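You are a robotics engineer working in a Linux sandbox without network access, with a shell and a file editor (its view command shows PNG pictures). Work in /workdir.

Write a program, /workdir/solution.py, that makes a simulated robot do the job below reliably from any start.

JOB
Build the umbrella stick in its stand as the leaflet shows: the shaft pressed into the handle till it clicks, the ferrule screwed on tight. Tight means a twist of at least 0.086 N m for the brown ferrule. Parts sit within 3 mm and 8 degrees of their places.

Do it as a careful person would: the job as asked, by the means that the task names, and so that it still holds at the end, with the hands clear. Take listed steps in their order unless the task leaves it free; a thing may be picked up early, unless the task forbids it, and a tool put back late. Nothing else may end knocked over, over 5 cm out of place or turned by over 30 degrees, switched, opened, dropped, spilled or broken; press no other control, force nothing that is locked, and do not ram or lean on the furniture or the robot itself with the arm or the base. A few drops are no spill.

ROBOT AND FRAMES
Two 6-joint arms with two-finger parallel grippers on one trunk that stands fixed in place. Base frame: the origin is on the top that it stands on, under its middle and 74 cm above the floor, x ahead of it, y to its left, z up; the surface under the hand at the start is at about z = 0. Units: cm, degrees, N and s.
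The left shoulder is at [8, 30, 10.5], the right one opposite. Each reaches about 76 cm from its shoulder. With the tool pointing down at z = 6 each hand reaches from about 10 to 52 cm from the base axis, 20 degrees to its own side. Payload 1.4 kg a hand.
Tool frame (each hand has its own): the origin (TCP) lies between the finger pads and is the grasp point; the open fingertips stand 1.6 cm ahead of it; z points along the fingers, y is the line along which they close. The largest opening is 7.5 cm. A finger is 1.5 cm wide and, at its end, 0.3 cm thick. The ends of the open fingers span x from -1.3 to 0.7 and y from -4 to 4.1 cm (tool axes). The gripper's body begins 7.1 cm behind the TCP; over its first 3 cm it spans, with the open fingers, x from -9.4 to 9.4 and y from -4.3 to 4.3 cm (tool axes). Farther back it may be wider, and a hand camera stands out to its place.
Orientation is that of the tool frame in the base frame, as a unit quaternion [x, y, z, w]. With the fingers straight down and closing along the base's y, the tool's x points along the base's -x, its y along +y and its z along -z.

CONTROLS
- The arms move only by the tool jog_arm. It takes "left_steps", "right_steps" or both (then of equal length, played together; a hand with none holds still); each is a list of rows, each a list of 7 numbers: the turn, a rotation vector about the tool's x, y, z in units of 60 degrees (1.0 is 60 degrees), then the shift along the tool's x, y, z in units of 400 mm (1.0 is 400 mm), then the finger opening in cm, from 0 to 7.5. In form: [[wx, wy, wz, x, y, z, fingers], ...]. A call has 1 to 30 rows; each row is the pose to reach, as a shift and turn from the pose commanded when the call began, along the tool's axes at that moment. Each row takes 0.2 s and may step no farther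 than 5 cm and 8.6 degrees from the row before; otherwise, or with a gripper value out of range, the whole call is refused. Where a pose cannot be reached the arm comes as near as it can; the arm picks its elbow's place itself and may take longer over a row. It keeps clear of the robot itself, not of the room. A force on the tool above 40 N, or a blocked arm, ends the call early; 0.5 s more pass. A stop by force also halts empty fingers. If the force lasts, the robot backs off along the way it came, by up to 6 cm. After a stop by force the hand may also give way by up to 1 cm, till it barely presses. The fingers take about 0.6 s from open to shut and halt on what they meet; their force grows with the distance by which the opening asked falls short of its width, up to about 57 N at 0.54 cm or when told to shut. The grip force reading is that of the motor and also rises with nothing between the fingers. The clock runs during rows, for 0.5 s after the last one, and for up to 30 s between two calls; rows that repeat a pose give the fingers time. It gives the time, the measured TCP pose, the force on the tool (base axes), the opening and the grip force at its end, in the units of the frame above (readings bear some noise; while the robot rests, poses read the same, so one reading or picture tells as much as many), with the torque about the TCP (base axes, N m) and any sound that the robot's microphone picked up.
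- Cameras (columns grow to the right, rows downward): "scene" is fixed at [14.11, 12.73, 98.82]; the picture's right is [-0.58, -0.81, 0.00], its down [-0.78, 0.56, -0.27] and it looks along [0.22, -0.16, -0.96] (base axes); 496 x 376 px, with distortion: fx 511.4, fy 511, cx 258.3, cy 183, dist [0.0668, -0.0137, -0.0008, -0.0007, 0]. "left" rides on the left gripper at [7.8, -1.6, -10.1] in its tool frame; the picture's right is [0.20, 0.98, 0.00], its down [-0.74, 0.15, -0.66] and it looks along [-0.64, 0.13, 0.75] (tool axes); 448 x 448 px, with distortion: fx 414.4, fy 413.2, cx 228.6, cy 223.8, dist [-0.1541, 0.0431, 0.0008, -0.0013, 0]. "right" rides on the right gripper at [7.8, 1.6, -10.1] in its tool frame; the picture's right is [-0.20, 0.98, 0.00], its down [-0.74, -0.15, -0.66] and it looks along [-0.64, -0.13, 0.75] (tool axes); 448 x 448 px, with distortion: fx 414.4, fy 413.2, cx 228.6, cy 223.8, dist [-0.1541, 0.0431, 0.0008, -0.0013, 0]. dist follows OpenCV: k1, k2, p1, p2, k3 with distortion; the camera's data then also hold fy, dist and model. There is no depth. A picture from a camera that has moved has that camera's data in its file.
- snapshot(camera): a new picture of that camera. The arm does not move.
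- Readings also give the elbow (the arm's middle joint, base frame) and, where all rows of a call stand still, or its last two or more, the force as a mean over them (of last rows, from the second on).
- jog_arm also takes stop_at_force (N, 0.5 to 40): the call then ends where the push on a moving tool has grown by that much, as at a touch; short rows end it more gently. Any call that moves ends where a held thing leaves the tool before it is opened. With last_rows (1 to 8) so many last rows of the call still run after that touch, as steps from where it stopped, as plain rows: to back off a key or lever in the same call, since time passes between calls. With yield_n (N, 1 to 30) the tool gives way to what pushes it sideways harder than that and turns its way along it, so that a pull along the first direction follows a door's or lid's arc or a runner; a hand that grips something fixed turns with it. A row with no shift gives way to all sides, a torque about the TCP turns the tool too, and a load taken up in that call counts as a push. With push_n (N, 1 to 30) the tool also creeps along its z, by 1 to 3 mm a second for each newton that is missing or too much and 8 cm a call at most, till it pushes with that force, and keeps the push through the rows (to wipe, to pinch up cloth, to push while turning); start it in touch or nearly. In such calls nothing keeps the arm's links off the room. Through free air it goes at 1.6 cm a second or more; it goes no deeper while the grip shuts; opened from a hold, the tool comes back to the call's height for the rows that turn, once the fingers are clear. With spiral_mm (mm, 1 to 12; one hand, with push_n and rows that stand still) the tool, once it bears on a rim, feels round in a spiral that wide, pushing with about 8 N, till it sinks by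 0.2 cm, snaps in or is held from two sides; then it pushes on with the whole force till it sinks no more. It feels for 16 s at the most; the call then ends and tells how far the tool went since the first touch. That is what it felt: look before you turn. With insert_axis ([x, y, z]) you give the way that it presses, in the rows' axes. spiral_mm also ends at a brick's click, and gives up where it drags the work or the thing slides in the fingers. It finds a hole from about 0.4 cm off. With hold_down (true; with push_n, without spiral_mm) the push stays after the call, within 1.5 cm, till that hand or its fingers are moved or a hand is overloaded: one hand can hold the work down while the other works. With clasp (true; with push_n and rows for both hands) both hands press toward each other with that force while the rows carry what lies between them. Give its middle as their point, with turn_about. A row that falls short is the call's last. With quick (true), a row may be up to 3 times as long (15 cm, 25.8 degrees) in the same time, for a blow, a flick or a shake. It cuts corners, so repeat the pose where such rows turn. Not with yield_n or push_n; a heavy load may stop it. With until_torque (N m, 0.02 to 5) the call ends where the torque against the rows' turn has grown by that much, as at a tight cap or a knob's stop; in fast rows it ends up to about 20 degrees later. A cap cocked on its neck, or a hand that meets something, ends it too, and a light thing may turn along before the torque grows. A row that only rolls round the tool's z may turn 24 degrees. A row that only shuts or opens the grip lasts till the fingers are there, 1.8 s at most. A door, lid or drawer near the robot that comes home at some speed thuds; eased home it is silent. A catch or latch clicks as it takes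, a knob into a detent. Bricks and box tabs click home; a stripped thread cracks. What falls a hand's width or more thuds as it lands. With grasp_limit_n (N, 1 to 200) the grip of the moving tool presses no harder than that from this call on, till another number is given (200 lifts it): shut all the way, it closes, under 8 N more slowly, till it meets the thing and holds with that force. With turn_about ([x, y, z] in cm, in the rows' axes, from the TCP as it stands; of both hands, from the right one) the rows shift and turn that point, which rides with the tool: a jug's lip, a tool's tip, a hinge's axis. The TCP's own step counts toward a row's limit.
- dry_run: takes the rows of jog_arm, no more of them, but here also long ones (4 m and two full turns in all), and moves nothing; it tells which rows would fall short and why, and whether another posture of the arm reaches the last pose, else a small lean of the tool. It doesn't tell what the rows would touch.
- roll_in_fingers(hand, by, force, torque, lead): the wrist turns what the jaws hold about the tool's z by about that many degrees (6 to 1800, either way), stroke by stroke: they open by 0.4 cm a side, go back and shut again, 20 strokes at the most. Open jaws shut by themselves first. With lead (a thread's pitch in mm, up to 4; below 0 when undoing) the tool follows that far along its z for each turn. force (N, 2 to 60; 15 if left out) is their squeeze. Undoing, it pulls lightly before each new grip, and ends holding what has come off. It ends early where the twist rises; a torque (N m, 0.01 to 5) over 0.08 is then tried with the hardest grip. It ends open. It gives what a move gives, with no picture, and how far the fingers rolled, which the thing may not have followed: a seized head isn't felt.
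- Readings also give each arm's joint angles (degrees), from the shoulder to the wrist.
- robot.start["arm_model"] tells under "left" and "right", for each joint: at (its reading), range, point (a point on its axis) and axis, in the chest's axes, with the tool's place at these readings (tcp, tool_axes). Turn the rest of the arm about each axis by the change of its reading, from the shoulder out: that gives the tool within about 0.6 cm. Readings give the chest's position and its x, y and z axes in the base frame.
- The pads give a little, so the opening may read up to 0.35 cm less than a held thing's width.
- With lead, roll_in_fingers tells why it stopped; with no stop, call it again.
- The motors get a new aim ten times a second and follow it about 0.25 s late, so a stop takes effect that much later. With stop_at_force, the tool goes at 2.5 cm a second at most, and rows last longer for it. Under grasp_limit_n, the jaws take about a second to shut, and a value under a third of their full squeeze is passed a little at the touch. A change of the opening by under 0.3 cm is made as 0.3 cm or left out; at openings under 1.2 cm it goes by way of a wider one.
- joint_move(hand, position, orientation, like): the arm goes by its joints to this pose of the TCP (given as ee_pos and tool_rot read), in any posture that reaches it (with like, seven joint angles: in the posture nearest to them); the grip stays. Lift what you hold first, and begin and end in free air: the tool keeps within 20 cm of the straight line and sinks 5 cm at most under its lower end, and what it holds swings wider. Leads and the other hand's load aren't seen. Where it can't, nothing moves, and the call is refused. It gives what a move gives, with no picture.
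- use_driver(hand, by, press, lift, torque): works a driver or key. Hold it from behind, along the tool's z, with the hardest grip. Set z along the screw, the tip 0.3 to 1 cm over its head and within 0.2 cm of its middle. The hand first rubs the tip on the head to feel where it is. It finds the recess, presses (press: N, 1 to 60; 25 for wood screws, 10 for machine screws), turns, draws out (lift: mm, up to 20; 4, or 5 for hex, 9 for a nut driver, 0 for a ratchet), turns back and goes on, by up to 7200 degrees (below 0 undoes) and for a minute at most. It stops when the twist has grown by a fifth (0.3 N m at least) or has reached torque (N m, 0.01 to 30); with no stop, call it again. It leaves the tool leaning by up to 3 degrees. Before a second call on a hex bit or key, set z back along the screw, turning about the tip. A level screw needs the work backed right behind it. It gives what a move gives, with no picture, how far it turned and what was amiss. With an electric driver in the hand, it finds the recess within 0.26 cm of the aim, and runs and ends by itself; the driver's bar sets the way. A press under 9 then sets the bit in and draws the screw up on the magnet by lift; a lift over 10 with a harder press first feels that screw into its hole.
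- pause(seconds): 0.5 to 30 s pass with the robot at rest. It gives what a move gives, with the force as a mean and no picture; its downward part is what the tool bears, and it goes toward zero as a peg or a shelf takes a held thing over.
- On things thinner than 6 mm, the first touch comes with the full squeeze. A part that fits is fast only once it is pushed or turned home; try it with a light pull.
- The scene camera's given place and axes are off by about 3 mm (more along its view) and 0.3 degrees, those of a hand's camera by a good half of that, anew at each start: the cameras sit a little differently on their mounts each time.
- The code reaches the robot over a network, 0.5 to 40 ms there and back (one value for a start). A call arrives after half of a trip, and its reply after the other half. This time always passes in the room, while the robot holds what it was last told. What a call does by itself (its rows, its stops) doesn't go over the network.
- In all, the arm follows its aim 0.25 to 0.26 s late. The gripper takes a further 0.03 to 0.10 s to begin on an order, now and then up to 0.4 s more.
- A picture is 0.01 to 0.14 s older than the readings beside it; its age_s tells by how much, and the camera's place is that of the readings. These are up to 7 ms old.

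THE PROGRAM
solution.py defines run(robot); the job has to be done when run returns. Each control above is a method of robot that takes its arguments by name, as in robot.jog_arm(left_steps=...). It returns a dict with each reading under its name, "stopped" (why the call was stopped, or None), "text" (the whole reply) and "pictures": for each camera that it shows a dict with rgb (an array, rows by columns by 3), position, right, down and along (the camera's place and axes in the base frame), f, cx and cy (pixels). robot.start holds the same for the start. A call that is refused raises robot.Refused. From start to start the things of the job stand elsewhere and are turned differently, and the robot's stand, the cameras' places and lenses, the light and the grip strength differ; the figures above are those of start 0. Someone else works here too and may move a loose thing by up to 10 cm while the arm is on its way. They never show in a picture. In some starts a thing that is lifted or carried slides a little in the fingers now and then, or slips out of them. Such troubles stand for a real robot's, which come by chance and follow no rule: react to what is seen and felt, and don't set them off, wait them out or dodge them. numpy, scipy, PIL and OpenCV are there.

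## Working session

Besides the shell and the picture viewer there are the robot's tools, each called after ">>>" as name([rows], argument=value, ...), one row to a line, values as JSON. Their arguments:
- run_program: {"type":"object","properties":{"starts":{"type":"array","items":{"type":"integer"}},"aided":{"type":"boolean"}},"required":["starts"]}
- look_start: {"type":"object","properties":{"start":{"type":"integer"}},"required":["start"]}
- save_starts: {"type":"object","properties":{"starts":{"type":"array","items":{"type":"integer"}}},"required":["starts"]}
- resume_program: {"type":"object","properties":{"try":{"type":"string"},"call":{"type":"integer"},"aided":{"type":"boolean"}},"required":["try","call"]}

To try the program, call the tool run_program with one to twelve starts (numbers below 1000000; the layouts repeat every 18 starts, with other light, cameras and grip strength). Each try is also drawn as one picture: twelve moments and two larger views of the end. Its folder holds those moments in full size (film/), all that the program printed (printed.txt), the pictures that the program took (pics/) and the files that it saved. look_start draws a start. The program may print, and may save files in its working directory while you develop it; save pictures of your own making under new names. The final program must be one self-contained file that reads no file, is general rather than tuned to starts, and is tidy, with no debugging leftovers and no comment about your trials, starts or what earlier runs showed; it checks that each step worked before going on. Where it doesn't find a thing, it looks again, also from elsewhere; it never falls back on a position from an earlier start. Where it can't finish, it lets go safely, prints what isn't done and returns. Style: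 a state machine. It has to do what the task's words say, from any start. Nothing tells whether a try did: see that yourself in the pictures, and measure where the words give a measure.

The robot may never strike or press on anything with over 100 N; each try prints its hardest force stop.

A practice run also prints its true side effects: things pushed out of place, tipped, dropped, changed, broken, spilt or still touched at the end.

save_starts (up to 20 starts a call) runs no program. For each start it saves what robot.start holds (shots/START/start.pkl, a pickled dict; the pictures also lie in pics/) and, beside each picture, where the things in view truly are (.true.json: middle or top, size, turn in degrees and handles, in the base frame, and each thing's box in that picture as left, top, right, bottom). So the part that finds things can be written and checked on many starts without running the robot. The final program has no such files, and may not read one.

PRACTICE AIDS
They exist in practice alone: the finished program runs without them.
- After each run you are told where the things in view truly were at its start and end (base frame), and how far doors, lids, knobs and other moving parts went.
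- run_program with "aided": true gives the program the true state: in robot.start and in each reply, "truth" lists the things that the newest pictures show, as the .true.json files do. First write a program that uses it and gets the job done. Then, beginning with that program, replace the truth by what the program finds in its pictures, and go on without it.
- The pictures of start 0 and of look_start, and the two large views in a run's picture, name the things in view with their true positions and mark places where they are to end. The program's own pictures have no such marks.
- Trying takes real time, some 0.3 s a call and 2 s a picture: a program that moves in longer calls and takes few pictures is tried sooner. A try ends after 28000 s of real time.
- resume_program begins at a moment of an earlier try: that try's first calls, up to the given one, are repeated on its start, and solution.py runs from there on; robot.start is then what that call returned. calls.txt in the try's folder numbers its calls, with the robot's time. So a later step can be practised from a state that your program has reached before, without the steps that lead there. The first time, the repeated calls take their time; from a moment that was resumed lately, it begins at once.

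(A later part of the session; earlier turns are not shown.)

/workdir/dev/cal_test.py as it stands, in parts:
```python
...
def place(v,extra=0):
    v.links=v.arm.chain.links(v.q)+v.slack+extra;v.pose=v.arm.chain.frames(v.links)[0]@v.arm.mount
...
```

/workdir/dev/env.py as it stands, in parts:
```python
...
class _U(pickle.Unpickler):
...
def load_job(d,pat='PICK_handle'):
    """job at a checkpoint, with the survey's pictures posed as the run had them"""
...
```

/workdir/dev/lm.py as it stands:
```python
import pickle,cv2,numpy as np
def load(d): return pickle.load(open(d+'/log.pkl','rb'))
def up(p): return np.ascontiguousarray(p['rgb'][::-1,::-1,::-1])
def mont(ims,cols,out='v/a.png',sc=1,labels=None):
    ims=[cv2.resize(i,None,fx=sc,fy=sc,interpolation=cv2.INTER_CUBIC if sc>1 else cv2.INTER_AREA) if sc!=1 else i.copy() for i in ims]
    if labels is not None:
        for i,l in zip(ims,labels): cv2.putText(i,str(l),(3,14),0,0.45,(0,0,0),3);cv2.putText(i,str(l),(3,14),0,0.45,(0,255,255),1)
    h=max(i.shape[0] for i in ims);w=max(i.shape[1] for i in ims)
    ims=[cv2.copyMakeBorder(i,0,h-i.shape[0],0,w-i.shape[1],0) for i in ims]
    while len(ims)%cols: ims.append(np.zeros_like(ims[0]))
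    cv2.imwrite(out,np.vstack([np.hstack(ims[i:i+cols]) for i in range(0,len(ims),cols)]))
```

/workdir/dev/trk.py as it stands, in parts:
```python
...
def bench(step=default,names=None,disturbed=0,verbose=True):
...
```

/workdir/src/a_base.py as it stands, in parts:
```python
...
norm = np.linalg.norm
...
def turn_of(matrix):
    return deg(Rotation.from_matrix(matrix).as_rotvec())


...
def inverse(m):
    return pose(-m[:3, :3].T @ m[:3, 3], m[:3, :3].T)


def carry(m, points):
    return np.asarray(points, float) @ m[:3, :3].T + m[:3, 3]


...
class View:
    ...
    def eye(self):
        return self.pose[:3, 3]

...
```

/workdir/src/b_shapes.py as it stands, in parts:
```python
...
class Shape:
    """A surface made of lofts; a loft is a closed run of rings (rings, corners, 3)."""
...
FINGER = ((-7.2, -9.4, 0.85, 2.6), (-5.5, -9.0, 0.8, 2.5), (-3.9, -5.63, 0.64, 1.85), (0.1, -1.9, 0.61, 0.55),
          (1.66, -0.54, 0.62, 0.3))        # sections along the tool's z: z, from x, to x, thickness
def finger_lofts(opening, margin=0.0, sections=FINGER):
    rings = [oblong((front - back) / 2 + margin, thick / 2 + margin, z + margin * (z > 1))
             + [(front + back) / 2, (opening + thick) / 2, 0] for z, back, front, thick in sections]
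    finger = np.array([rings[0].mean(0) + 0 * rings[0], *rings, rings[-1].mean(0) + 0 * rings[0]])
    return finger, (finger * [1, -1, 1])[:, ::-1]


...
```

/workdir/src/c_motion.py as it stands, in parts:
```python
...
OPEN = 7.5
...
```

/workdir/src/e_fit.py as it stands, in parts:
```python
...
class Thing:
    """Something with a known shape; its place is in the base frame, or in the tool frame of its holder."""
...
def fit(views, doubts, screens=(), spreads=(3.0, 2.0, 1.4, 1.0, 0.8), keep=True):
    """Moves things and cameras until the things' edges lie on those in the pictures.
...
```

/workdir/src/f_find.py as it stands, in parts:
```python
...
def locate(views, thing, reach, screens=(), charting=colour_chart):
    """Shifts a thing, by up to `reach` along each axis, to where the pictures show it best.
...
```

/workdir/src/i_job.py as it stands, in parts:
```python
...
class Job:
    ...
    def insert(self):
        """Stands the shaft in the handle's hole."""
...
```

View /workdir/v/a.png

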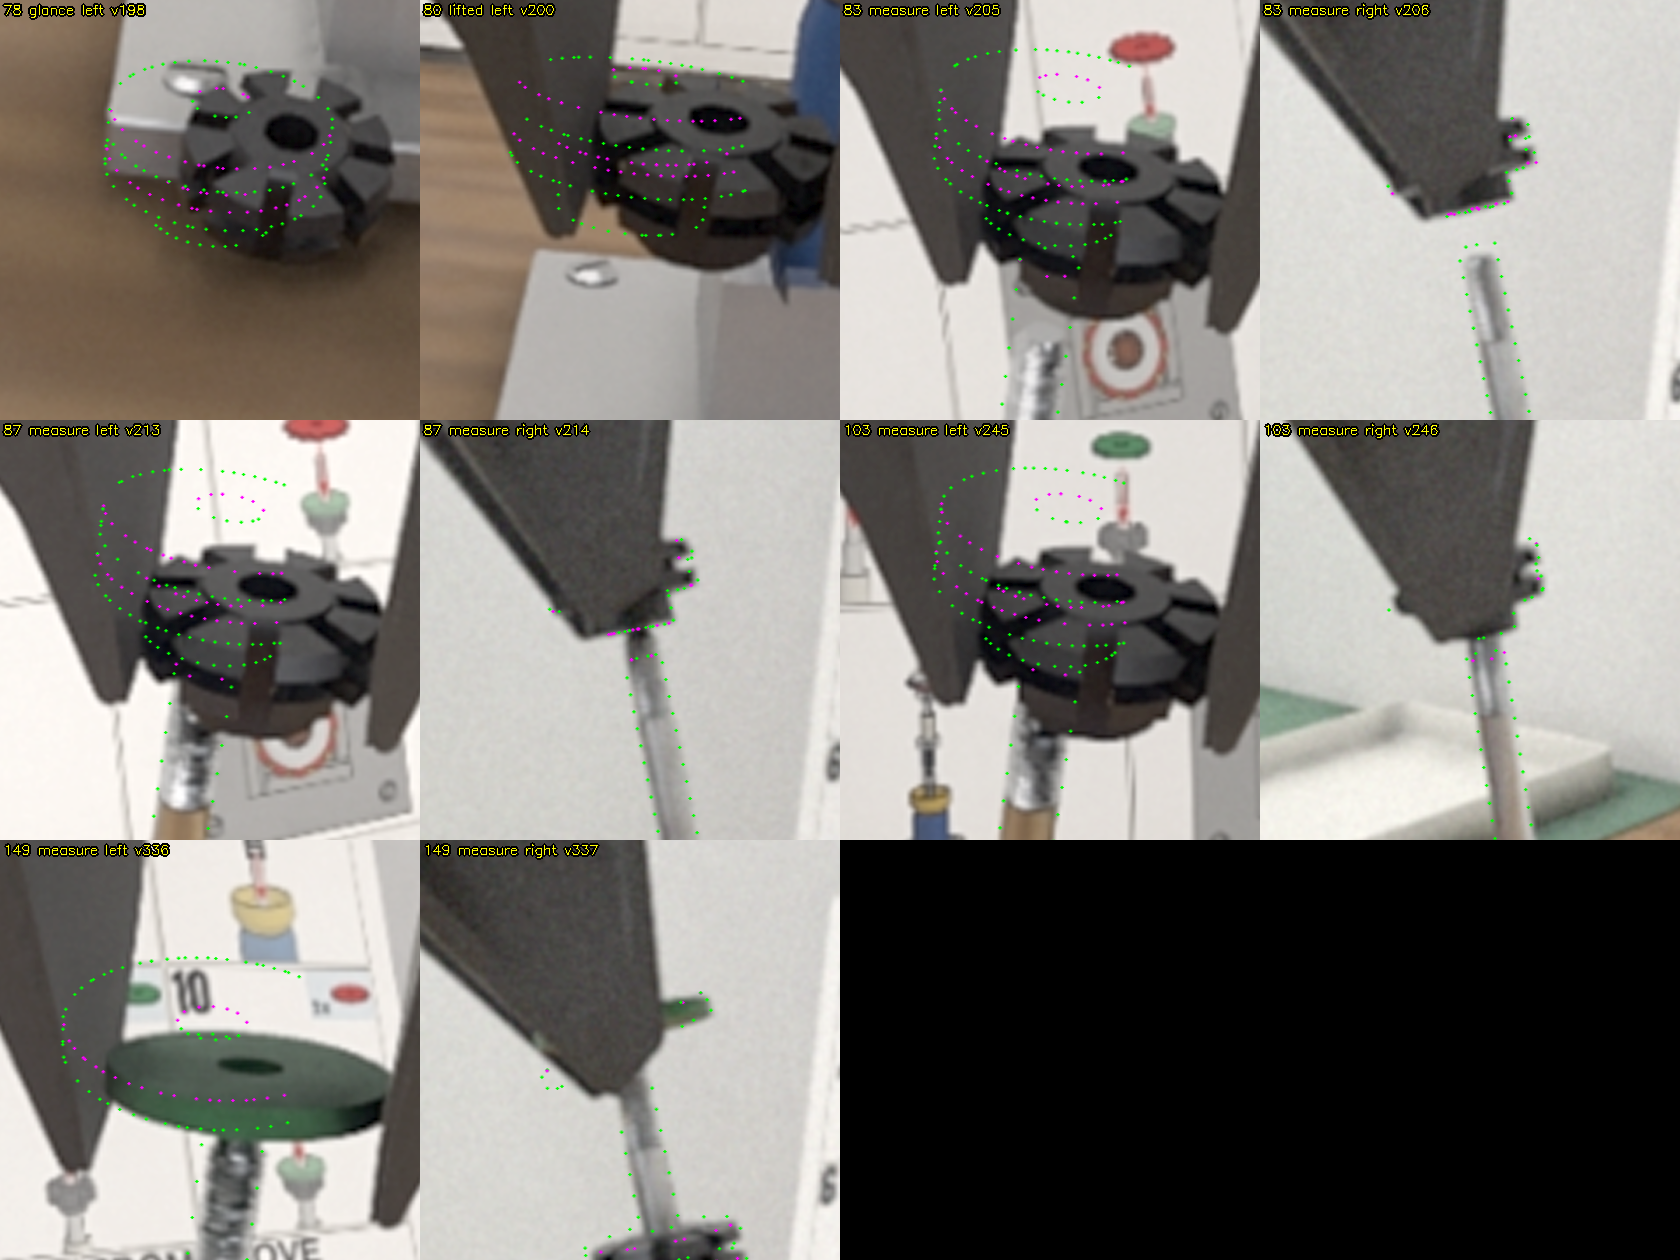

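```bash
cd /workdir; cat src/d_calib.py; sed -n 1,110p src/b_shapes.py | grep -n -A22 "^FINGER =" | cut -c1-170; cat > /tmp/mt.py <<'E'
import sys;sys.path.insert(0,'/workdir/dev')
from env import *
from env import _U
rows=[]
for d in sorted(glob.glob('/workdir/runs/02[89]*')+glob.glob('/workdir/runs/03[013]*')):
    f=sorted(glob.glob(d+'/ck_*NEXT*'))
    if not f: continue
    job=_U(open(f[0],'rb')).load()[0]
    for a in job.rig.arms:
        m=a.mount@inverse(a.nominal_mount);sh=carry(m,[0,0,1.])-[0,0,1.]
        rows.append((norm(sh),os.path.basename(d),a.hand,(a.mount-a.nominal_mount)[:3,3],turn_of(m[:3,:3]),a.chain.offset))
for r in sorted(rows,key=lambda r:-r[0])[:10]: print('%.2f'%r[0],*r[1:])
print(np.percentile([r[0] for r in rows],[10,50,90]))
E
OMP_NUM_THREADS=1 python /tmp/mt.py
```

```text
# --------------------------------------------------------------------------- self-calibration

def match_views(views):
    """Pairs of rays that show the same spot, for each pair of views."""
    sift, found = cv2.SIFT_create(900, contrastThreshold=0.02, enable_precise_upscale=True), []
    for view in views:
        mask = np.full((view.height, view.width), 255, np.uint8)
        for quad in view.project(carry(view.tools[view.arm.hand], finger_quads(OPEN, 0.5)[:40])):
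            cv2.fillConvexPoly(mask, quad.astype(np.int32), 0)
        mask[-view.height // 6:] = 0
        spots, marks = sift.detectAndCompute(cv2.cvtColor(view.rgb, cv2.COLOR_RGB2GRAY), mask)
        found.append((view.rays([spot.pt for spot in spots]), marks) if len(spots) > 20 else None)
    pairs = []
    for i, j in itertools.combinations(range(len(views)), 2):
        if found[i] is None or found[j] is None or norm(views[i].eye - views[j].eye) < 3:
            continue
        best = np.array([(a.queryIdx, a.trainIdx) for a, b in cv2.BFMatcher().knnMatch(found[i][1], found[j][1], k=2)
                         if a.distance < 0.7 * b.distance
                         and norm(found[i][0][a.queryIdx] - found[j][0][a.trainIdx]) > 0.01])
        if len(best) >= 15:
            a, b = found[i][0][best[:, 0]], found[j][0][best[:, 1]]
            good = cv2.findEssentialMat(a[:, :2] / a[:, 2:], b[:, :2] / b[:, 2:], np.eye(3), cv2.RANSAC, 0.999, 0.0025)[1]
            if good is not None and good.sum() >= 12:
                pairs.append((i, j, a[good[:, 0] > 0], b[good[:, 0] > 0]))
    return pairs


def adjust_arms(arms, views, pairs):
    """Finds the joint offsets and camera mounts with which all matched rays meet. Returns the spots."""
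    doubt = np.r_[np.tile(np.repeat([4.0, 0.17], 6), 2), np.tile(0.5 * PLAY + 0.01, len(views))]
    x = np.zeros(len(doubt))
    for step in range(16):
        for k, arm in enumerate(arms):
            own = x[12 * k:]
            arm.chain.offset, arm.mount = own[:6].copy(), moved(arm.nominal_mount, own[6:9], turn(own[9:12]))
        effects = np.zeros((len(views), 6, len(x)))
        for i, view in enumerate(views):
            k, jitter, chain = 12 * arms.index(view.arm), slice(24 + 6 * i, 30 + 6 * i), view.arm.chain
            links = chain.links(view.motors) + view.slack + x[jitter]
            tool = chain.frames(links)[0]
            view.pose, view.tools[view.arm.hand] = tool @ view.arm.mount, tool
            effects[i, :, k:k + 6] = effects[i, :, jitter] = chain.twists(links, view.eye)
            effects[i, :3, k + 6:k + 9] = effects[i, 3:, k + 9:k + 12] = tool[:3, :3]
        normal, slope, spots = np.diag(doubt ** -2.0), x / doubt ** 2, []
        for i, j, a, b in pairs:
            a, b, base = a @ views[i].pose[:3, :3].T, b @ views[j].pose[:3, :3].T, views[j].eye - views[i].eye
            across, turn_a, turn_b = np.cross(a, b), np.cross(a, np.cross(b, base)), np.cross(b, np.cross(base, a))
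            scale = views[i].focal[0] / np.sqrt((turn_a ** 2 + turn_b ** 2).sum(1))
            miss = across @ base * scale
            weight = 1 / (1 + (miss / max(0.5, 40 * 0.6 ** step)) ** 2)
            rows = np.c_[-across, rad(turn_a), across, rad(turn_b)] * scale[:, None]
            effect = np.vstack([effects[i], effects[j]])
            normal += effect.T @ (rows.T @ (rows * weight[:, None])) @ effect
            slope += effect.T @ (rows.T @ (miss * weight))
            depth = (np.cross(base, b) * across).sum(1) / (across ** 2).sum(1)
            spots.append((views[i].eye + a * depth[:, None])[(abs(miss) < 0.5) & (norm(across, axis=1) > 0.15)])
        x -= np.linalg.solve(normal, slope)
    return np.vstack(spots)


def level_arms(arms, views, fixtures):
    """Tilts and lifts both arms' footing so that their cameras see the stand and the boards lie on the table."""
    seen, shift = [], np.zeros(3)
    for fixture in fixtures:
        expected, fixture.place = fixture.place[:3, 3], moved(fixture.place, shift)
        locate(views, fixture, (3.5, 3.5, 1.5) if not seen else (2, 2, 1.5))
        good = locate(views, fixture, (0.6, 0.6, 0.6))[1]
        shift = shift if seen else fixture.place[:3, 3] - expected
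        if len(good) >= 2:
            fit(good, {fixture: [0.5, 0.5, 0.5, 1.5, 1.5, 3]}, spreads=(5, 4, 3, 2, 1.4, 1))
            seen.append(carry(fixture.place, oblong(*fixture.shape.points[:, :2].max(0), 0)))
    if not seen:
        raise Trouble("the hand cameras saw neither the stand nor a board")
    middle = np.vstack(seen).mean(0)
    normal = np.linalg.svd(np.vstack(seen) - middle)[2][2]
    change = moved(np.eye(4), -UP * middle[2], swing(normal * np.sign(normal[2]), UP), middle)
    for arm in arms:
        arm.chain.base, arm.chain.footing = carry(change, arm.chain.base), change[:3, :3] @ arm.chain.footing
    for view in views:
        view.pose, view.tools = change @ view.pose, {hand: change @ tool for hand, tool in view.tools.items()}
    for fixture in fixtures:
        place = change @ fixture.place
        fixture.place = pose(place[:3, 3] * [1, 1, 0], spin(2, heading(place[:3, 0])))
    return change


def find_leaflet(spots, random):
    """The frame of the leaflet's face (z toward the robot, x to the right from just beyond its left edge), or None."""
    spots = spots[(spots[:, 2] > 3) & (spots[:, 0] > 42) & (spots[:, 0] < 80)]
    if len(spots) < 100:
        return None
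    trios = spots[random.integers(len(spots), size=(150, 3))]
    normals = unit(np.cross(trios[:, 1] - trios[:, 0], trios[:, 2] - trios[:, 0]))
    near = (abs(spots @ normals.T - np.sum(trios[:, 0] * normals, 1)) < 0.4) & (norm(normals, axis=1) > 0.5)
    face = spots[near[:, near.sum(0).argmax()]]
    normal = np.linalg.svd(face - face.mean(0), full_matrices=False)[2][2]
    normal *= -np.sign(normal[0])
    level = unit(np.cross(UP, normal))
    left = np.percentile((face - face.mean(0)) @ level, 0.3) - 5
    return pose(face.mean(0) + level * left, np.c_[level, np.cross(normal, level), normal])
94:FINGER = ((-7.2, -9.4, 0.85, 2.6), (-5.5, -9.0, 0.8, 2.5), (-3.9, -5.63, 0.64, 1.85), (0.1, -1.9, 0.61, 0.55),
95-          (1.66, -0.54, 0.62, 0.3))        # sections along the tool's z: z, from x, to x, thickness
96-
97-
98-def finger_lofts(opening, margin=0.0, sections=FINGER):
99-    rings = [oblong((front - back) / 2 + margin, thick / 2 + margin, z + margin * (z > 1))
100-             + [(front + back) / 2, (opening + thick) / 2, 0] for z, back, front, thick in sections]
101-    finger = np.array([rings[0].mean(0) + 0 * rings[0], *rings, rings[-1].mean(0) + 0 * rings[0]])
102-    return finger, (finger * [1, -1, 1])[:, ::-1]
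103-
104-
105-@functools.lru_cache(None)
106-def finger_quads(opening, margin):
107-    """The faces of a gripper's fingers and body in its tool frame, a little too large."""
108-    body = block(5.2, 4.4, -10, -6.9) - [4.3, 0, 0], block(3, 3, -20, -10) - [4.4, 0, 0]
109-    return Shape(*finger_lofts(opening, margin), *body).quads
110-
1.08 033_start367 left [ 0.23 -0.74  0.86] [-0.59 -0.09  0.15] [ 2.77  1.37 -4.28 -1.86 -0.64  0.88]
0.58 031_start362 left [-0.31 -0.15  0.47] [-0.08 -0.14  0.04] [ 1.38  0.16 -1.01 -0.34  0.22  0.33]
0.52 028_start323 left [0.43 0.19 0.01] [-0.43  0.03 -0.05] [ 0.1  -1.08  0.86 -2.4  -1.24 -1.74]
0.52 033_start370 right [ 0.    0.26 -0.48] [ 0.17  0.17 -0.05] [ 0.32 -0.02 -0.53  2.32  0.88  0.45]
0.52 028_start318 right [ 0.37 -0.19 -0.31] [-0.06  0.02  0.06] [-1.69  0.66 -0.24  1.18 -2.05  5.76]
0.51 029_start335 right [ 0.28 -0.41 -0.33] [-0.67 -0.22  0.1 ] [-0.28 -0.14 -1.01 -0.13  1.02  2.02]
0.50 033_start369 right [ 0.43 -0.04 -0.11] [-0.05  0.33  0.02] [-1.66  0.89 -0.48 -1.5  -1.77 -2.03]
0.50 029_start336 right [ 0.32 -0.04 -0.38] [-0.   -0.07  0.03] [-1.68  0.63 -0.08  1.07 -2.09  5.74]
0.45 028_start323 right [-0.25 -0.05  0.37] [ 0.07 -0.18 -0.  ] [ 0.38  0.55 -0.28  0.5   1.13 -2.53]
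0.45 028_start327 right [-0.02 -0.36 -0.22] [0.1  0.03 0.08] [-2.55  0.64  0.25  2.19  1.41  1.6 ]
[0.12 0.27 0.43]
```

```bash
cd /workdir; cat > dev/mount_stats.py <<'E'
import sys;sys.path.insert(0,'/workdir/dev')
from env import *
from multiprocessing import Pool
def gauge(arm,views):
    views=[copy.copy(v) for v in views]
    for v in views:
        v.pose,v.tools,v.openings=arm.nominal_mount,{arm.hand:np.eye(4)},{}
    fingers=Thing("fingers",np.eye(4),shape=Shape(*finger_lofts(OPEN,0.0,FINGER[2:])))
    s=locate(views,fingers,(.6,.6,.6),charting=edge_chart)[0];p=fingers.place[:3,3].copy()
    fit(views,{fingers:[.2,.2,.2,.17,.17,.17]},spreads=(3,2,1.4,1))
    return s,p,fingers,views
def one(d):
    job,s,V,X=load_job(os.path.basename(d),'NEXT_None');out=[]
    for a in job.rig.arms:
        vs=[v for v in job.bench.views if v.arm is a][:8]
        t=time.time();sc,p,f,_=gauge(a,vs)
        m=inverse(f.place);b=a.mount@inverse(a.nominal_mount)
        out.append((os.path.basename(d),a.hand,sc,carry(m,[0,0,1.])-[0,0,1],carry(b,[0,0,1.])-[0,0,1],turn_of(m[:3,:3]),turn_of(b[:3,:3]),time.time()-t))
    return out
if __name__=='__main__':
    runs=sorted(sum((glob.glob(f'/workdir/runs/{p}*') for p in sys.argv[1:]),[]))
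    R=sum(Pool(2).map(one,runs,1),[]);pickle.dump(R,open('/tmp/mount.pkl','wb'))
    for h in('left','right'):
        d=np.array([r[3]-r[4] for r in R if r[1]==h]);print(h,'median diff',np.median(d,0),'mad',1.48*np.median(abs(d-np.median(d,0)),0),'finger mean/std',np.mean([r[3] for r in R if r[1]==h],0),np.std([r[3] for r in R if r[1]==h],0),'bundle',np.mean([r[4] for r in R if r[1]==h],0),np.std([r[4] for r in R if r[1]==h],0))
    for r in sorted(R,key=lambda r:-norm(r[3]-r[4]))[:8]: print(*r[:2],round(r[2],2),*r[3:7],round(r[7],1))
    print(np.sort([r[2] for r in R])[:5])
E
OMP_NUM_THREADS=1 timeout 570 python dev/mount_stats.py 030 031 033 2>&1 | tail -15
```

```text
ValueError: need at least one array to concatenate
"""

The above exception was the direct cause of the following exception:

Traceback (most recent call last):
  File "/workdir/dev/mount_stats.py", line 22, in <module>
    R=sum(Pool(2).map(one,runs,1),[]);pickle.dump(R,open('/tmp/mount.pkl','wb'))
          ~~~~~~~~~~~^^^^^^^^^^^^
ValueError: need at least one array to concatenate
```

```bash
cd /workdir; wc -l src/*.py solution.py | head -20; cat dev/mount_stats.py | head -80
```

```text
   242 src/a_base.py
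   132 src/b_shapes.py
   373 src/c_motion.py
   102 src/d_calib.py
   139 src/e_fit.py
   334 src/f_find.py
   385 src/g_bench.py
   182 src/h_plan.py
   576 src/i_job.py
    71 src/y_debug.py
  2536 solution.py
  5072 total
import sys;sys.path.insert(0,'/workdir/dev')
from env import *
from multiprocessing import Pool
def gauge(arm,views):
    views=[copy.copy(v) for v in views]
    for v in views:
        v.pose,v.tools,v.openings=arm.nominal_mount,{arm.hand:np.eye(4)},{}
    fingers=Thing("fingers",np.eye(4),shape=Shape(*finger_lofts(OPEN,0.0,FINGER[2:])))
    s=locate(views,fingers,(.6,.6,.6),charting=edge_chart)[0];p=fingers.place[:3,3].copy()
    fit(views,{fingers:[.2,.2,.2,.17,.17,.17]},spreads=(3,2,1.4,1))
    return s,p,fingers,views
def one(d):
    job,s,V,X=load_job(os.path.basename(d),'NEXT_None');out=[]
    for a in job.rig.arms:
        vs=[v for v in job.bench.views if v.arm is a][:8]
        t=time.time();sc,p,f,_=gauge(a,vs)
        m=inverse(f.place);b=a.mount@inverse(a.nominal_mount)
        out.append((os.path.basename(d),a.hand,sc,carry(m,[0,0,1.])-[0,0,1],carry(b,[0,0,1.])-[0,0,1],turn_of(m[:3,:3]),turn_of(b[:3,:3]),time.time()-t))
    return out
if __name__=='__main__':
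    runs=sorted(sum((glob.glob(f'/workdir/runs/{p}*') for p in sys.argv[1:]),[]))
    R=sum(Pool(2).map(one,runs,1),[]);pickle.dump(R,open('/tmp/mount.pkl','wb'))
    for h in('left','right'):
        d=np.array([r[3]-r[4] for r in R if r[1]==h]);print(h,'median diff',np.median(d,0),'mad',1.48*np.median(abs(d-np.median(d,0)),0),'finger mean/std',np.mean([r[3] for r in R if r[1]==h],0),np.std([r[3] for r in R if r[1]==h],0),'bundle',np.mean([r[4] for r in R if r[1]==h],0),np.std([r[4] for r in R if r[1]==h],0))
    for r in sorted(R,key=lambda r:-norm(r[3]-r[4]))[:8]: print(*r[:2],round(r[2],2),*r[3:7],round(r[7],1))
    print(np.sort([r[2] for r in R])[:5])
```

```bash
cd /workdir; cat src/d_calib.py | head -330
```

```text
# --------------------------------------------------------------------------- self-calibration

def match_views(views):
    """Pairs of rays that show the same spot, for each pair of views."""
    sift, found = cv2.SIFT_create(900, contrastThreshold=0.02, enable_precise_upscale=True), []
    for view in views:
        mask = np.full((view.height, view.width), 255, np.uint8)
        for quad in view.project(carry(view.tools[view.arm.hand], finger_quads(OPEN, 0.5)[:40])):
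            cv2.fillConvexPoly(mask, quad.astype(np.int32), 0)
        mask[-view.height // 6:] = 0
        spots, marks = sift.detectAndCompute(cv2.cvtColor(view.rgb, cv2.COLOR_RGB2GRAY), mask)
        found.append((view.rays([spot.pt for spot in spots]), marks) if len(spots) > 20 else None)
    pairs = []
    for i, j in itertools.combinations(range(len(views)), 2):
        if found[i] is None or found[j] is None or norm(views[i].eye - views[j].eye) < 3:
            continue
        best = np.array([(a.queryIdx, a.trainIdx) for a, b in cv2.BFMatcher().knnMatch(found[i][1], found[j][1], k=2)
                         if a.distance < 0.7 * b.distance
                         and norm(found[i][0][a.queryIdx] - found[j][0][a.trainIdx]) > 0.01])
        if len(best) >= 15:
            a, b = found[i][0][best[:, 0]], found[j][0][best[:, 1]]
            good = cv2.findEssentialMat(a[:, :2] / a[:, 2:], b[:, :2] / b[:, 2:], np.eye(3), cv2.RANSAC, 0.999, 0.0025)[1]
            if good is not None and good.sum() >= 12:
                pairs.append((i, j, a[good[:, 0] > 0], b[good[:, 0] > 0]))
    return pairs


def adjust_arms(arms, views, pairs):
    """Finds the joint offsets and camera mounts with which all matched rays meet. Returns the spots."""
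    doubt = np.r_[np.tile(np.repeat([4.0, 0.17], 6), 2), np.tile(0.5 * PLAY + 0.01, len(views))]
    x = np.zeros(len(doubt))
    for step in range(16):
        for k, arm in enumerate(arms):
            own = x[12 * k:]
            arm.chain.offset, arm.mount = own[:6].copy(), moved(arm.nominal_mount, own[6:9], turn(own[9:12]))
        effects = np.zeros((len(views), 6, len(x)))
        for i, view in enumerate(views):
            k, jitter, chain = 12 * arms.index(view.arm), slice(24 + 6 * i, 30 + 6 * i), view.arm.chain
            links = chain.links(view.motors) + view.slack + x[jitter]
            tool = chain.frames(links)[0]
            view.pose, view.tools[view.arm.hand] = tool @ view.arm.mount, tool
            effects[i, :, k:k + 6] = effects[i, :, jitter] = chain.twists(links, view.eye)
            effects[i, :3, k + 6:k + 9] = effects[i, 3:, k + 9:k + 12] = tool[:3, :3]
        normal, slope, spots = np.diag(doubt ** -2.0), x / doubt ** 2, []
        for i, j, a, b in pairs:
            a, b, base = a @ views[i].pose[:3, :3].T, b @ views[j].pose[:3, :3].T, views[j].eye - views[i].eye
            across, turn_a, turn_b = np.cross(a, b), np.cross(a, np.cross(b, base)), np.cross(b, np.cross(base, a))
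            scale = views[i].focal[0] / np.sqrt((turn_a ** 2 + turn_b ** 2).sum(1))
            miss = across @ base * scale
            weight = 1 / (1 + (miss / max(0.5, 40 * 0.6 ** step)) ** 2)
            rows = np.c_[-across, rad(turn_a), across, rad(turn_b)] * scale[:, None]
            effect = np.vstack([effects[i], effects[j]])
            normal += effect.T @ (rows.T @ (rows * weight[:, None])) @ effect
            slope += effect.T @ (rows.T @ (miss * weight))
            depth = (np.cross(base, b) * across).sum(1) / (across ** 2).sum(1)
            spots.append((views[i].eye + a * depth[:, None])[(abs(miss) < 0.5) & (norm(across, axis=1) > 0.15)])
        x -= np.linalg.solve(normal, slope)
    return np.vstack(spots)


def level_arms(arms, views, fixtures):
    """Tilts and lifts both arms' footing so that their cameras see the stand and the boards lie on the table."""
    seen, shift = [], np.zeros(3)
    for fixture in fixtures:
        expected, fixture.place = fixture.place[:3, 3], moved(fixture.place, shift)
        locate(views, fixture, (3.5, 3.5, 1.5) if not seen else (2, 2, 1.5))
        good = locate(views, fixture, (0.6, 0.6, 0.6))[1]
        shift = shift if seen else fixture.place[:3, 3] - expected
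        if len(good) >= 2:
            fit(good, {fixture: [0.5, 0.5, 0.5, 1.5, 1.5, 3]}, spreads=(5, 4, 3, 2, 1.4, 1))
            seen.append(carry(fixture.place, oblong(*fixture.shape.points[:, :2].max(0), 0)))
    if not seen:
        raise Trouble("the hand cameras saw neither the stand nor a board")
    middle = np.vstack(seen).mean(0)
    normal = np.linalg.svd(np.vstack(seen) - middle)[2][2]
    change = moved(np.eye(4), -UP * middle[2], swing(normal * np.sign(normal[2]), UP), middle)
    for arm in arms:
        arm.chain.base, arm.chain.footing = carry(change, arm.chain.base), change[:3, :3] @ arm.chain.footing
    for view in views:
        view.pose, view.tools = change @ view.pose, {hand: change @ tool for hand, tool in view.tools.items()}
    for fixture in fixtures:
        place = change @ fixture.place
        fixture.place = pose(place[:3, 3] * [1, 1, 0], spin(2, heading(place[:3, 0])))
    return change


def find_leaflet(spots, random):
    """The frame of the leaflet's face (z toward the robot, x to the right from just beyond its left edge), or None."""
    spots = spots[(spots[:, 2] > 3) & (spots[:, 0] > 42) & (spots[:, 0] < 80)]
    if len(spots) < 100:
        return None
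    trios = spots[random.integers(len(spots), size=(150, 3))]
    normals = unit(np.cross(trios[:, 1] - trios[:, 0], trios[:, 2] - trios[:, 0]))
    near = (abs(spots @ normals.T - np.sum(trios[:, 0] * normals, 1)) < 0.4) & (norm(normals, axis=1) > 0.5)
    face = spots[near[:, near.sum(0).argmax()]]
    normal = np.linalg.svd(face - face.mean(0), full_matrices=False)[2][2]
    normal *= -np.sign(normal[0])
    level = unit(np.cross(UP, normal))
    left = np.percentile((face - face.mean(0)) @ level, 0.3) - 5
    return pose(face.mean(0) + level * left, np.c_[level, np.cross(normal, level), normal])
```

```bash
cd /workdir; cat src/e_fit.py; sed -n 1,110p src/f_find.py
```

```text
# ------------------------------------------------------------------- fitting shapes to pictures

class Thing:
    """Something with a known shape; its place is in the base frame, or in the tool frame of its holder."""

    def __init__(self, name, place, holder=None, shape=None):
        self.name, self.shape = name, shape or SHAPES[name]
        self.place, self.holder = place, holder

    def at(self, place):
        return Thing(self.name, place, self.holder, self.shape)

    def frame(self, view):
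        return view.tools[self.holder.hand] if self.holder else np.eye(4)

    def seen_at(self, view):
        return self.frame(view) @ self.place


@functools.lru_cache(6)
def gradients(view):
    """A picture's slopes to the right and downward, and how large they are from grain alone."""
    smooth = cv2.GaussianBlur((view.rgb / np.float32(128)) ** 1.4, (0, 0), 0.7)
    gain = 2.5 / (cv2.GaussianBlur(smooth.mean(2), (0, 0), 6)[..., None] + 0.04) ** 0.6
    dx, dy = cv2.Scharr(smooth, -1, 1, 0) * gain, cv2.Scharr(smooth, -1, 0, 1) * gain
    return dx, dy, max(float(np.percentile(norm(dx[::2, ::2], axis=2), 45)), 0.6)


def ribbing(view, thing):
    """How much each pixel of a hand picture looks like the turns of a coil about a thing's axis, from 0 to 1."""
    foot, top = view.project(carry(thing.seen_at(view), [0 * UP, UP]))
    size, length = (view.width, view.height), int(np.clip(0.4 * norm(top - foot), 4, 20)) // 2 * 2 + 1
    level = cv2.getRotationMatrix2D(tuple(foot), heading(top - foot), 1.0)
    grey = np.log(cv2.GaussianBlur(view.rgb.astype(np.float32).mean(2), (0, 0), 0.7) + 30)
    slope = cv2.Sobel(cv2.warpAffine(grey, level, size, borderMode=cv2.BORDER_REPLICATE), -1, 1, 0) / 8
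    rises, falls = (cv2.dilate(np.maximum(way * slope, 0), np.ones((1, length))) for way in (1, -1))
    ribs = cv2.erode(np.minimum(rises, falls), np.ones((1, length - 2))) ** 2
    ribs /= ribs + max(0.012 ** 2, 9 * np.percentile(slope ** 2, 60))
    return cv2.warpAffine(ribs, level, size, flags=cv2.WARP_INVERSE_MAP | cv2.INTER_LINEAR)


def shadowed(view, points, balls):
    """Which points a camera cannot see for some balls."""
    centres, radii = balls
    sights, lengths = unit(points - view.eye), norm(points - view.eye, axis=-1)
    along = sights @ (centres - view.eye).T
    return np.any((norm(centres - view.eye, axis=1) ** 2 - along ** 2 < radii ** 2) & (along < lengths[..., None]), -1)


def in_sight(view, points, screens=()):
    """Which points lie in the picture, and behind no hand, no arm and no other thing."""
    quads = [carry(view.tools[hand], finger_quads(round(opening, 1), 0.1 if view.arm and view.arm.hand == hand else 0.18))
             for hand, opening in view.openings.items()]
    quads += [carry(thing.seen_at(view), thing.shape.quads) for thing in screens]
    hidden = [blocked(view.eye, points, np.concatenate(quads))] + [shadowed(view, points, balls) for balls in view.balls]
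    return view.inside(view.project(points)) & ~np.any(hidden, 0)


def contour(view, thing, screens=(), spacing=2.5):
    """The edges that a thing should show: points, pixels, outward normals, and which are rims."""
    place = thing.seen_at(view)
    eye = carry(inverse(place), view.eye)
    points, tangents, outward, rim = thing.shape.outline(eye, spacing * norm(eye - thing.shape.middle) / view.focal[0])
    points, tangents, outward = carry(place, points), tangents @ place[:3, :3].T, outward @ place[:3, :3].T
    pixels = view.project(points)
    normals = unit(view.project(points + 0.01 * tangents) - pixels)[:, ::-1] * [1, -1]
    normals *= np.where(np.sum(normals * (view.project(points + 0.01 * outward) - pixels), 1) < 0, -1, 1)[:, None]
    seen = in_sight(view, points, screens)
    return points[seen], pixels[seen], normals[seen], rim[seen]


def edge_peaks(view, thing, pixels, normals, reach):
    """Offsets and strengths (n, k) of the edges that the picture has along each normal of a thing."""
    offsets = np.arange(-reach, reach + 0.1, 0.5)
    along = normals[:, None, None, ::-1] * [1, -1] * np.array([-1.3, 0, 1.3])[:, None]
    spots = pixels[:, None, None] + normals[:, None, None] * offsets[:, None, None] + along
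    *slopes, grain = gradients(view)
    if thing.name == "spring" and thing.holder:
        ribs = cv2.GaussianBlur(ribbing(view, thing), (0, 0), 1.0)
        slopes, grain = [cv2.Scharr(ribs, -1, *way)[..., None] for way in ((1, 0), (0, 1))], 1.0
    dx, dy = (sample(slope, spots).mean(2) for slope in slopes)
    across = norm(dx * normals[:, None, :1] + dy * normals[:, None, 1:], axis=2)
    lengthwise = norm(dy * normals[:, None, :1] - dx * normals[:, None, 1:], axis=2)
    before, here, after = across[:, :-2], across[:, 1:-1], across[:, 2:]
    finer = 0.25 * (after - before) / np.maximum(2 * here - before - after, 1e-6)
    clean = np.maximum(here - 0.8 * lengthwise[:, 1:-1] - grain, 0)
    return offsets[1:-1] + np.clip(finer, -0.3, 0.3), (here > before) * (here >= after) * clean / (clean + 4 * grain)


def fit(views, doubts, screens=(), spreads=(3.0, 2.0, 1.4, 1.0, 0.8), keep=True):
    """Moves things and cameras until the things' edges lie on those in the pictures.

    `doubts` gives, for each thing and view, how far it may shift along and turn about each axis.
    Returns for each thing and view the share of its edges that were found, and their number.
    """
    things = [item for item in doubts if isinstance(item, Thing)]
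    items = things + list(views)
    doubt = np.concatenate([np.broadcast_to(doubts.get(item, 1e-4), 6) for item in items])
    total, support = np.zeros(len(doubt)), {}
    before = [(view.pose, dict(view.tools)) for view in views]
    for spread in spreads:
        rows, offsets, strengths = [], [], []
        for (j, view), (i, thing) in itertools.product(enumerate(views, len(things)), enumerate(things)):
            others = [other for other in (*things, *screens) if other is not thing]
            points, pixels, normals, rim = contour(view, thing, others)
            support[thing, view] = 0.0, len(points)
            if len(points) < 6:
                continue
            offset, strength = edge_peaks(view, thing, pixels, normals, 2 * spread + 1.5)
            pull = np.stack([np.sum((view.project(points + 0.01 * e) - pixels) * normals, 1) / 0.01 for e in np.eye(3)], 1)
            row, axes = np.zeros((len(points), len(doubt))), thing.frame(view)[:3, :3]
            arms = points - carry(thing.seen_at(view), thing.shape.middle)
            row[:, 6 * i:6 * i + 6] = np.c_[pull @ axes, rad(np.cross(arms, pull)) @ axes]
            if thing.holder is None or thing.holder is not view.arm:
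                row[:, 6 * j:6 * j + 6] = -np.c_[pull, rad(np.cross(points - view.eye, pull))]
            rows.append(row), offsets.append(offset), strengths.append(strength)
            support[thing, view] = np.mean(np.max(strength * (abs(offset) < 1.3), 1)[rim]) if rim.any() else 0.0, len(points)
        if not rows:
            break
        rows, offsets, strengths = map(np.concatenate, (rows, offsets, strengths))
        step = np.zeros(len(doubt))
        for _ in range(5):
            weights = strengths ** 2 * np.exp(-0.5 * ((offsets - (rows @ step)[:, None]) / spread) ** 2)
            sums = weights.sum(1) + 1e-9
            weighted = rows * (sums / (sums + 0.15))[:, None]
            step = np.linalg.solve(weighted.T @ rows + np.diag(doubt ** -2.0),
                                   weighted.T @ ((weights * offsets).sum(1) / sums) - total / doubt ** 2)
        total += step
        for item, change in zip(items, step.reshape(-1, 6)):
            if isinstance(item, Thing):
                item.place = moved(item.place, change[:3], turn(change[3:]), carry(item.place, item.shape.middle))
            else:
                item.correct(change)
    if not keep:
        for view, old in zip(views, before):
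            view.pose, view.tools = old
    return support


# -------------------------------------------------------------------------------- finding things

# A shade is (log red/green, log green/blue, log brightness); a colour is a list of ranges of shades.
TABLE = np.array([0.29, 0.33, 4.62])
GREY = [((-0.08, -0.06, 4.3), (0.15, 0.19, 6.0))]
BLACK = [((-0.1, -0.1, 2.0), (0.18, 0.19, 4.5)), ((0.1, 0.05, 2.0), (0.35, 0.34, 3.7))]
COLOURS = {"stand": [((-0.08, -0.06, 4.5), (0.12, 0.14, 6.0))], "board": [((0.1, 0.36, 4.5), (0.25, 0.62, 6.0))],
           "handle": [((-0.8, -0.8, 3.0), (-0.15, -0.18, 5.4))], "shaft": [((-0.1, -0.1, 2.0), (0.4, 0.6, 6.0))],
           "cup": [((0.12, 0.75, 3.3), (0.42, 2.5, 5.4))], "spring": GREY, "runner": BLACK, "sleeve": GREY, "notch": BLACK,
           "washer": [((-0.8, 0.15, 3.2), (-0.12, 0.7, 5.2))], "rosette": [((0.7, -0.1, 3.3), (1.6, 0.4, 5.3))],
           "table": [((0.22, 0.2, 3.6), (0.42, 0.44, 4.85))], "cap": GREY, "ferrule": [((0.45, 0.38, 3.0), (0.75, 0.85, 4.7))],
           "fingers": [((-0.1, -0.1, 2.0), (0.35, 0.34, 4.7))]}
CONTRASTS = {"stand": (-3.5, -3.5, 0.5), "board": (-7.0, 7.0, 2.3)}      # from the table's shade to a plate's
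SURE = 0.6
VIEW_DOUBT = np.repeat([0.06, 0.1], 3)
WORK_AREA = np.array([[-2.0, -38.0], [60.0, 44.0]])


@functools.lru_cache(6)
def shades(view):
    logs = np.log(cv2.GaussianBlur(view.rgb.astype(np.float32), (0, 0), 1.0 if view.arm else 0.4) + 8)
    return np.dstack([logs[..., 0] - logs[..., 1], logs[..., 1] - logs[..., 2], logs.mean(2)])


def table_tint(views):
    """A camera's colour cast, from the wood of the table."""
    grid = np.mgrid[8:48, -22:25, 0:1].reshape(3, -1).T
    wood = np.vstack([sample(shades(view), view.project(grid[in_sight(view, grid)])) for view in views])
    wood = wood[wood[:, 0] > np.percentile(wood[:, 0], 40)]
    return np.clip(np.median(wood, 0) - TABLE, [-0.12, -0.12, -0.3], [0.12, 0.12, 0.3])


@functools.lru_cache(8)
def layers(view, name):
    """A picture's shades, and as a fourth layer how well each pixel has a thing's colour, from 0 to 1."""
    image = shades(view) - view.tint.astype(np.float32)
    beyond = [np.sum((np.maximum(np.maximum(low - image, image - high), 0) / np.float32([0.06, 0.07, 0.25])) ** 2, 2)
              for low, high in np.float32(COLOURS[name])]
    return np.dstack([image, 1 / (1 + np.min(beyond, 0)) ** 2])


def looks(view, thing):
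    """The layers by which a thing is known; a spring in the fingers goes by its ribs."""
    if thing.name == "spring" and thing.holder:
        return ribbing(view, thing)[..., None] * np.float32([0.25, 0, 0, 1])
    return layers(view, thing.name)


def all_round(edges, normals):
    """The mean of some edges' strengths (..., n), lessened where one side of the outline has none."""
    sides = np.maximum(normals @ circle(1, 0, 6)[:, :2].T - 0.3, 0)
    return np.sqrt(edges.mean(-1) * np.exp(np.log((edges @ sides + 0.4) / (sides.sum(0) + 1)).mean(-1)))


def colour_chart(view, thing, reach, screens):
    """How well a thing's outline and colour fit a picture at shifts of up to `reach` pixels, and the chart's step."""
    place, step = thing.seen_at(view), np.clip(reach / 14, 0.6, 2.2)
    eye = carry(inverse(place), view.eye)
    size = thing.shape.radius * view.focal[0] / norm(eye - thing.shape.middle)
    points, pixels, normals, rim = contour(view, thing, screens, np.clip(size / 7, 1.0, 8.0))
    skin = carry(place, thing.shape.skin(eye, 30))
    skin = view.project(skin[in_sight(view, skin, screens)])
    if rim.sum() < 8 or len(skin) < 4:
        return None
    gap = 2.2 if view.arm else 1.3
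    beside = carry(inverse(place) @ view.pose, 300 * view.rays(pixels + gap * normals))
    outer = np.flatnonzero(rim & ~blocked(eye, beside, thing.shape.quads))
    outer = outer[::len(outer) // 120 + 1]
    if len(outer) < 8:
        return None
    image, line = looks(view, thing), np.arange(-int(reach / step) - 1, int(reach / step) + 2) * step
    shifts = np.stack(np.meshgrid(line, line), -1)[:, :, None]
    inner, out = (sample(image, shifts + (pixels + way * gap * normals)[outer]) for way in (-1, 1))
    contrast = np.sum(((inner - out)[..., :3] / np.float32((0.1, 0.12, 0.3))) ** 2, -1)
    edges = contrast / (contrast + 1) * (0.25 + 0.75 * inner[..., 3])
    if thing.name != "shaft":
        edges *= 1 - 0.4 * out[..., 3]
    filling = np.sqrt(sample(image, shifts + skin)[..., 3].mean(-1))
    return all_round(edges, normals[outer]) * filling * (1 - np.exp(-len(outer) / 8)), step


@functools.lru_cache(4)
def edge_layers(view):
    """How clearly an edge runs through each pixel, for each of twelve directions across it."""
    dx, dy, grain = gradients(view)
    xx, xy, yy = (np.einsum("ijk,ijk->ij", a, b) for a, b in ((dx, dx), (dx, dy), (dy, dy)))
    ways = np.float32(circle(1, 0, 24)[:12, :2])
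    across, found = [np.sqrt(abs(c * c * xx + 2 * c * s * xy + s * s * yy)) for c, s in ways], []
    for k, way in enumerate(np.round(1.2 * ways).astype(int)):
        clean = np.maximum(across[k] - 0.8 * across[k - 6] - np.float32(grain), 0)
        clean *= across[k] >= np.maximum(np.roll(across[k], way, (1, 0)), np.roll(across[k], -way, (1, 0)))
        found.append(cv2.GaussianBlur(cv2.dilate(clean / (clean + np.float32(4 * grain)), None), (0, 0), 0.7))
    return np.array(found)


def edge_chart(view, thing, reach, screens):
    """How well a thing's edges lie on a picture's at shifts of up to `reach` pixels, and the chart's step."""
    _, pixels, normals, _ = contour(view, thing, screens, 4.0)
    if len(pixels) < 10:
        return None
    edges, size = edge_layers(view), (2 * int(reach) + 3,) * 2
    ways = np.round(deg(np.arctan2(normals[:, 1], normals[:, 0])) / 15).astype(int) % 12
    patches = [cv2.getRectSubPix(edges[way], size, tuple(pixel)) for way, pixel in zip(ways, pixels)]
    return all_round(np.dstack(patches), normals), 1.0


def joint_chart(view, thing, reach, screens):
    """How well both a thing's colour and its edges fit a picture."""
```

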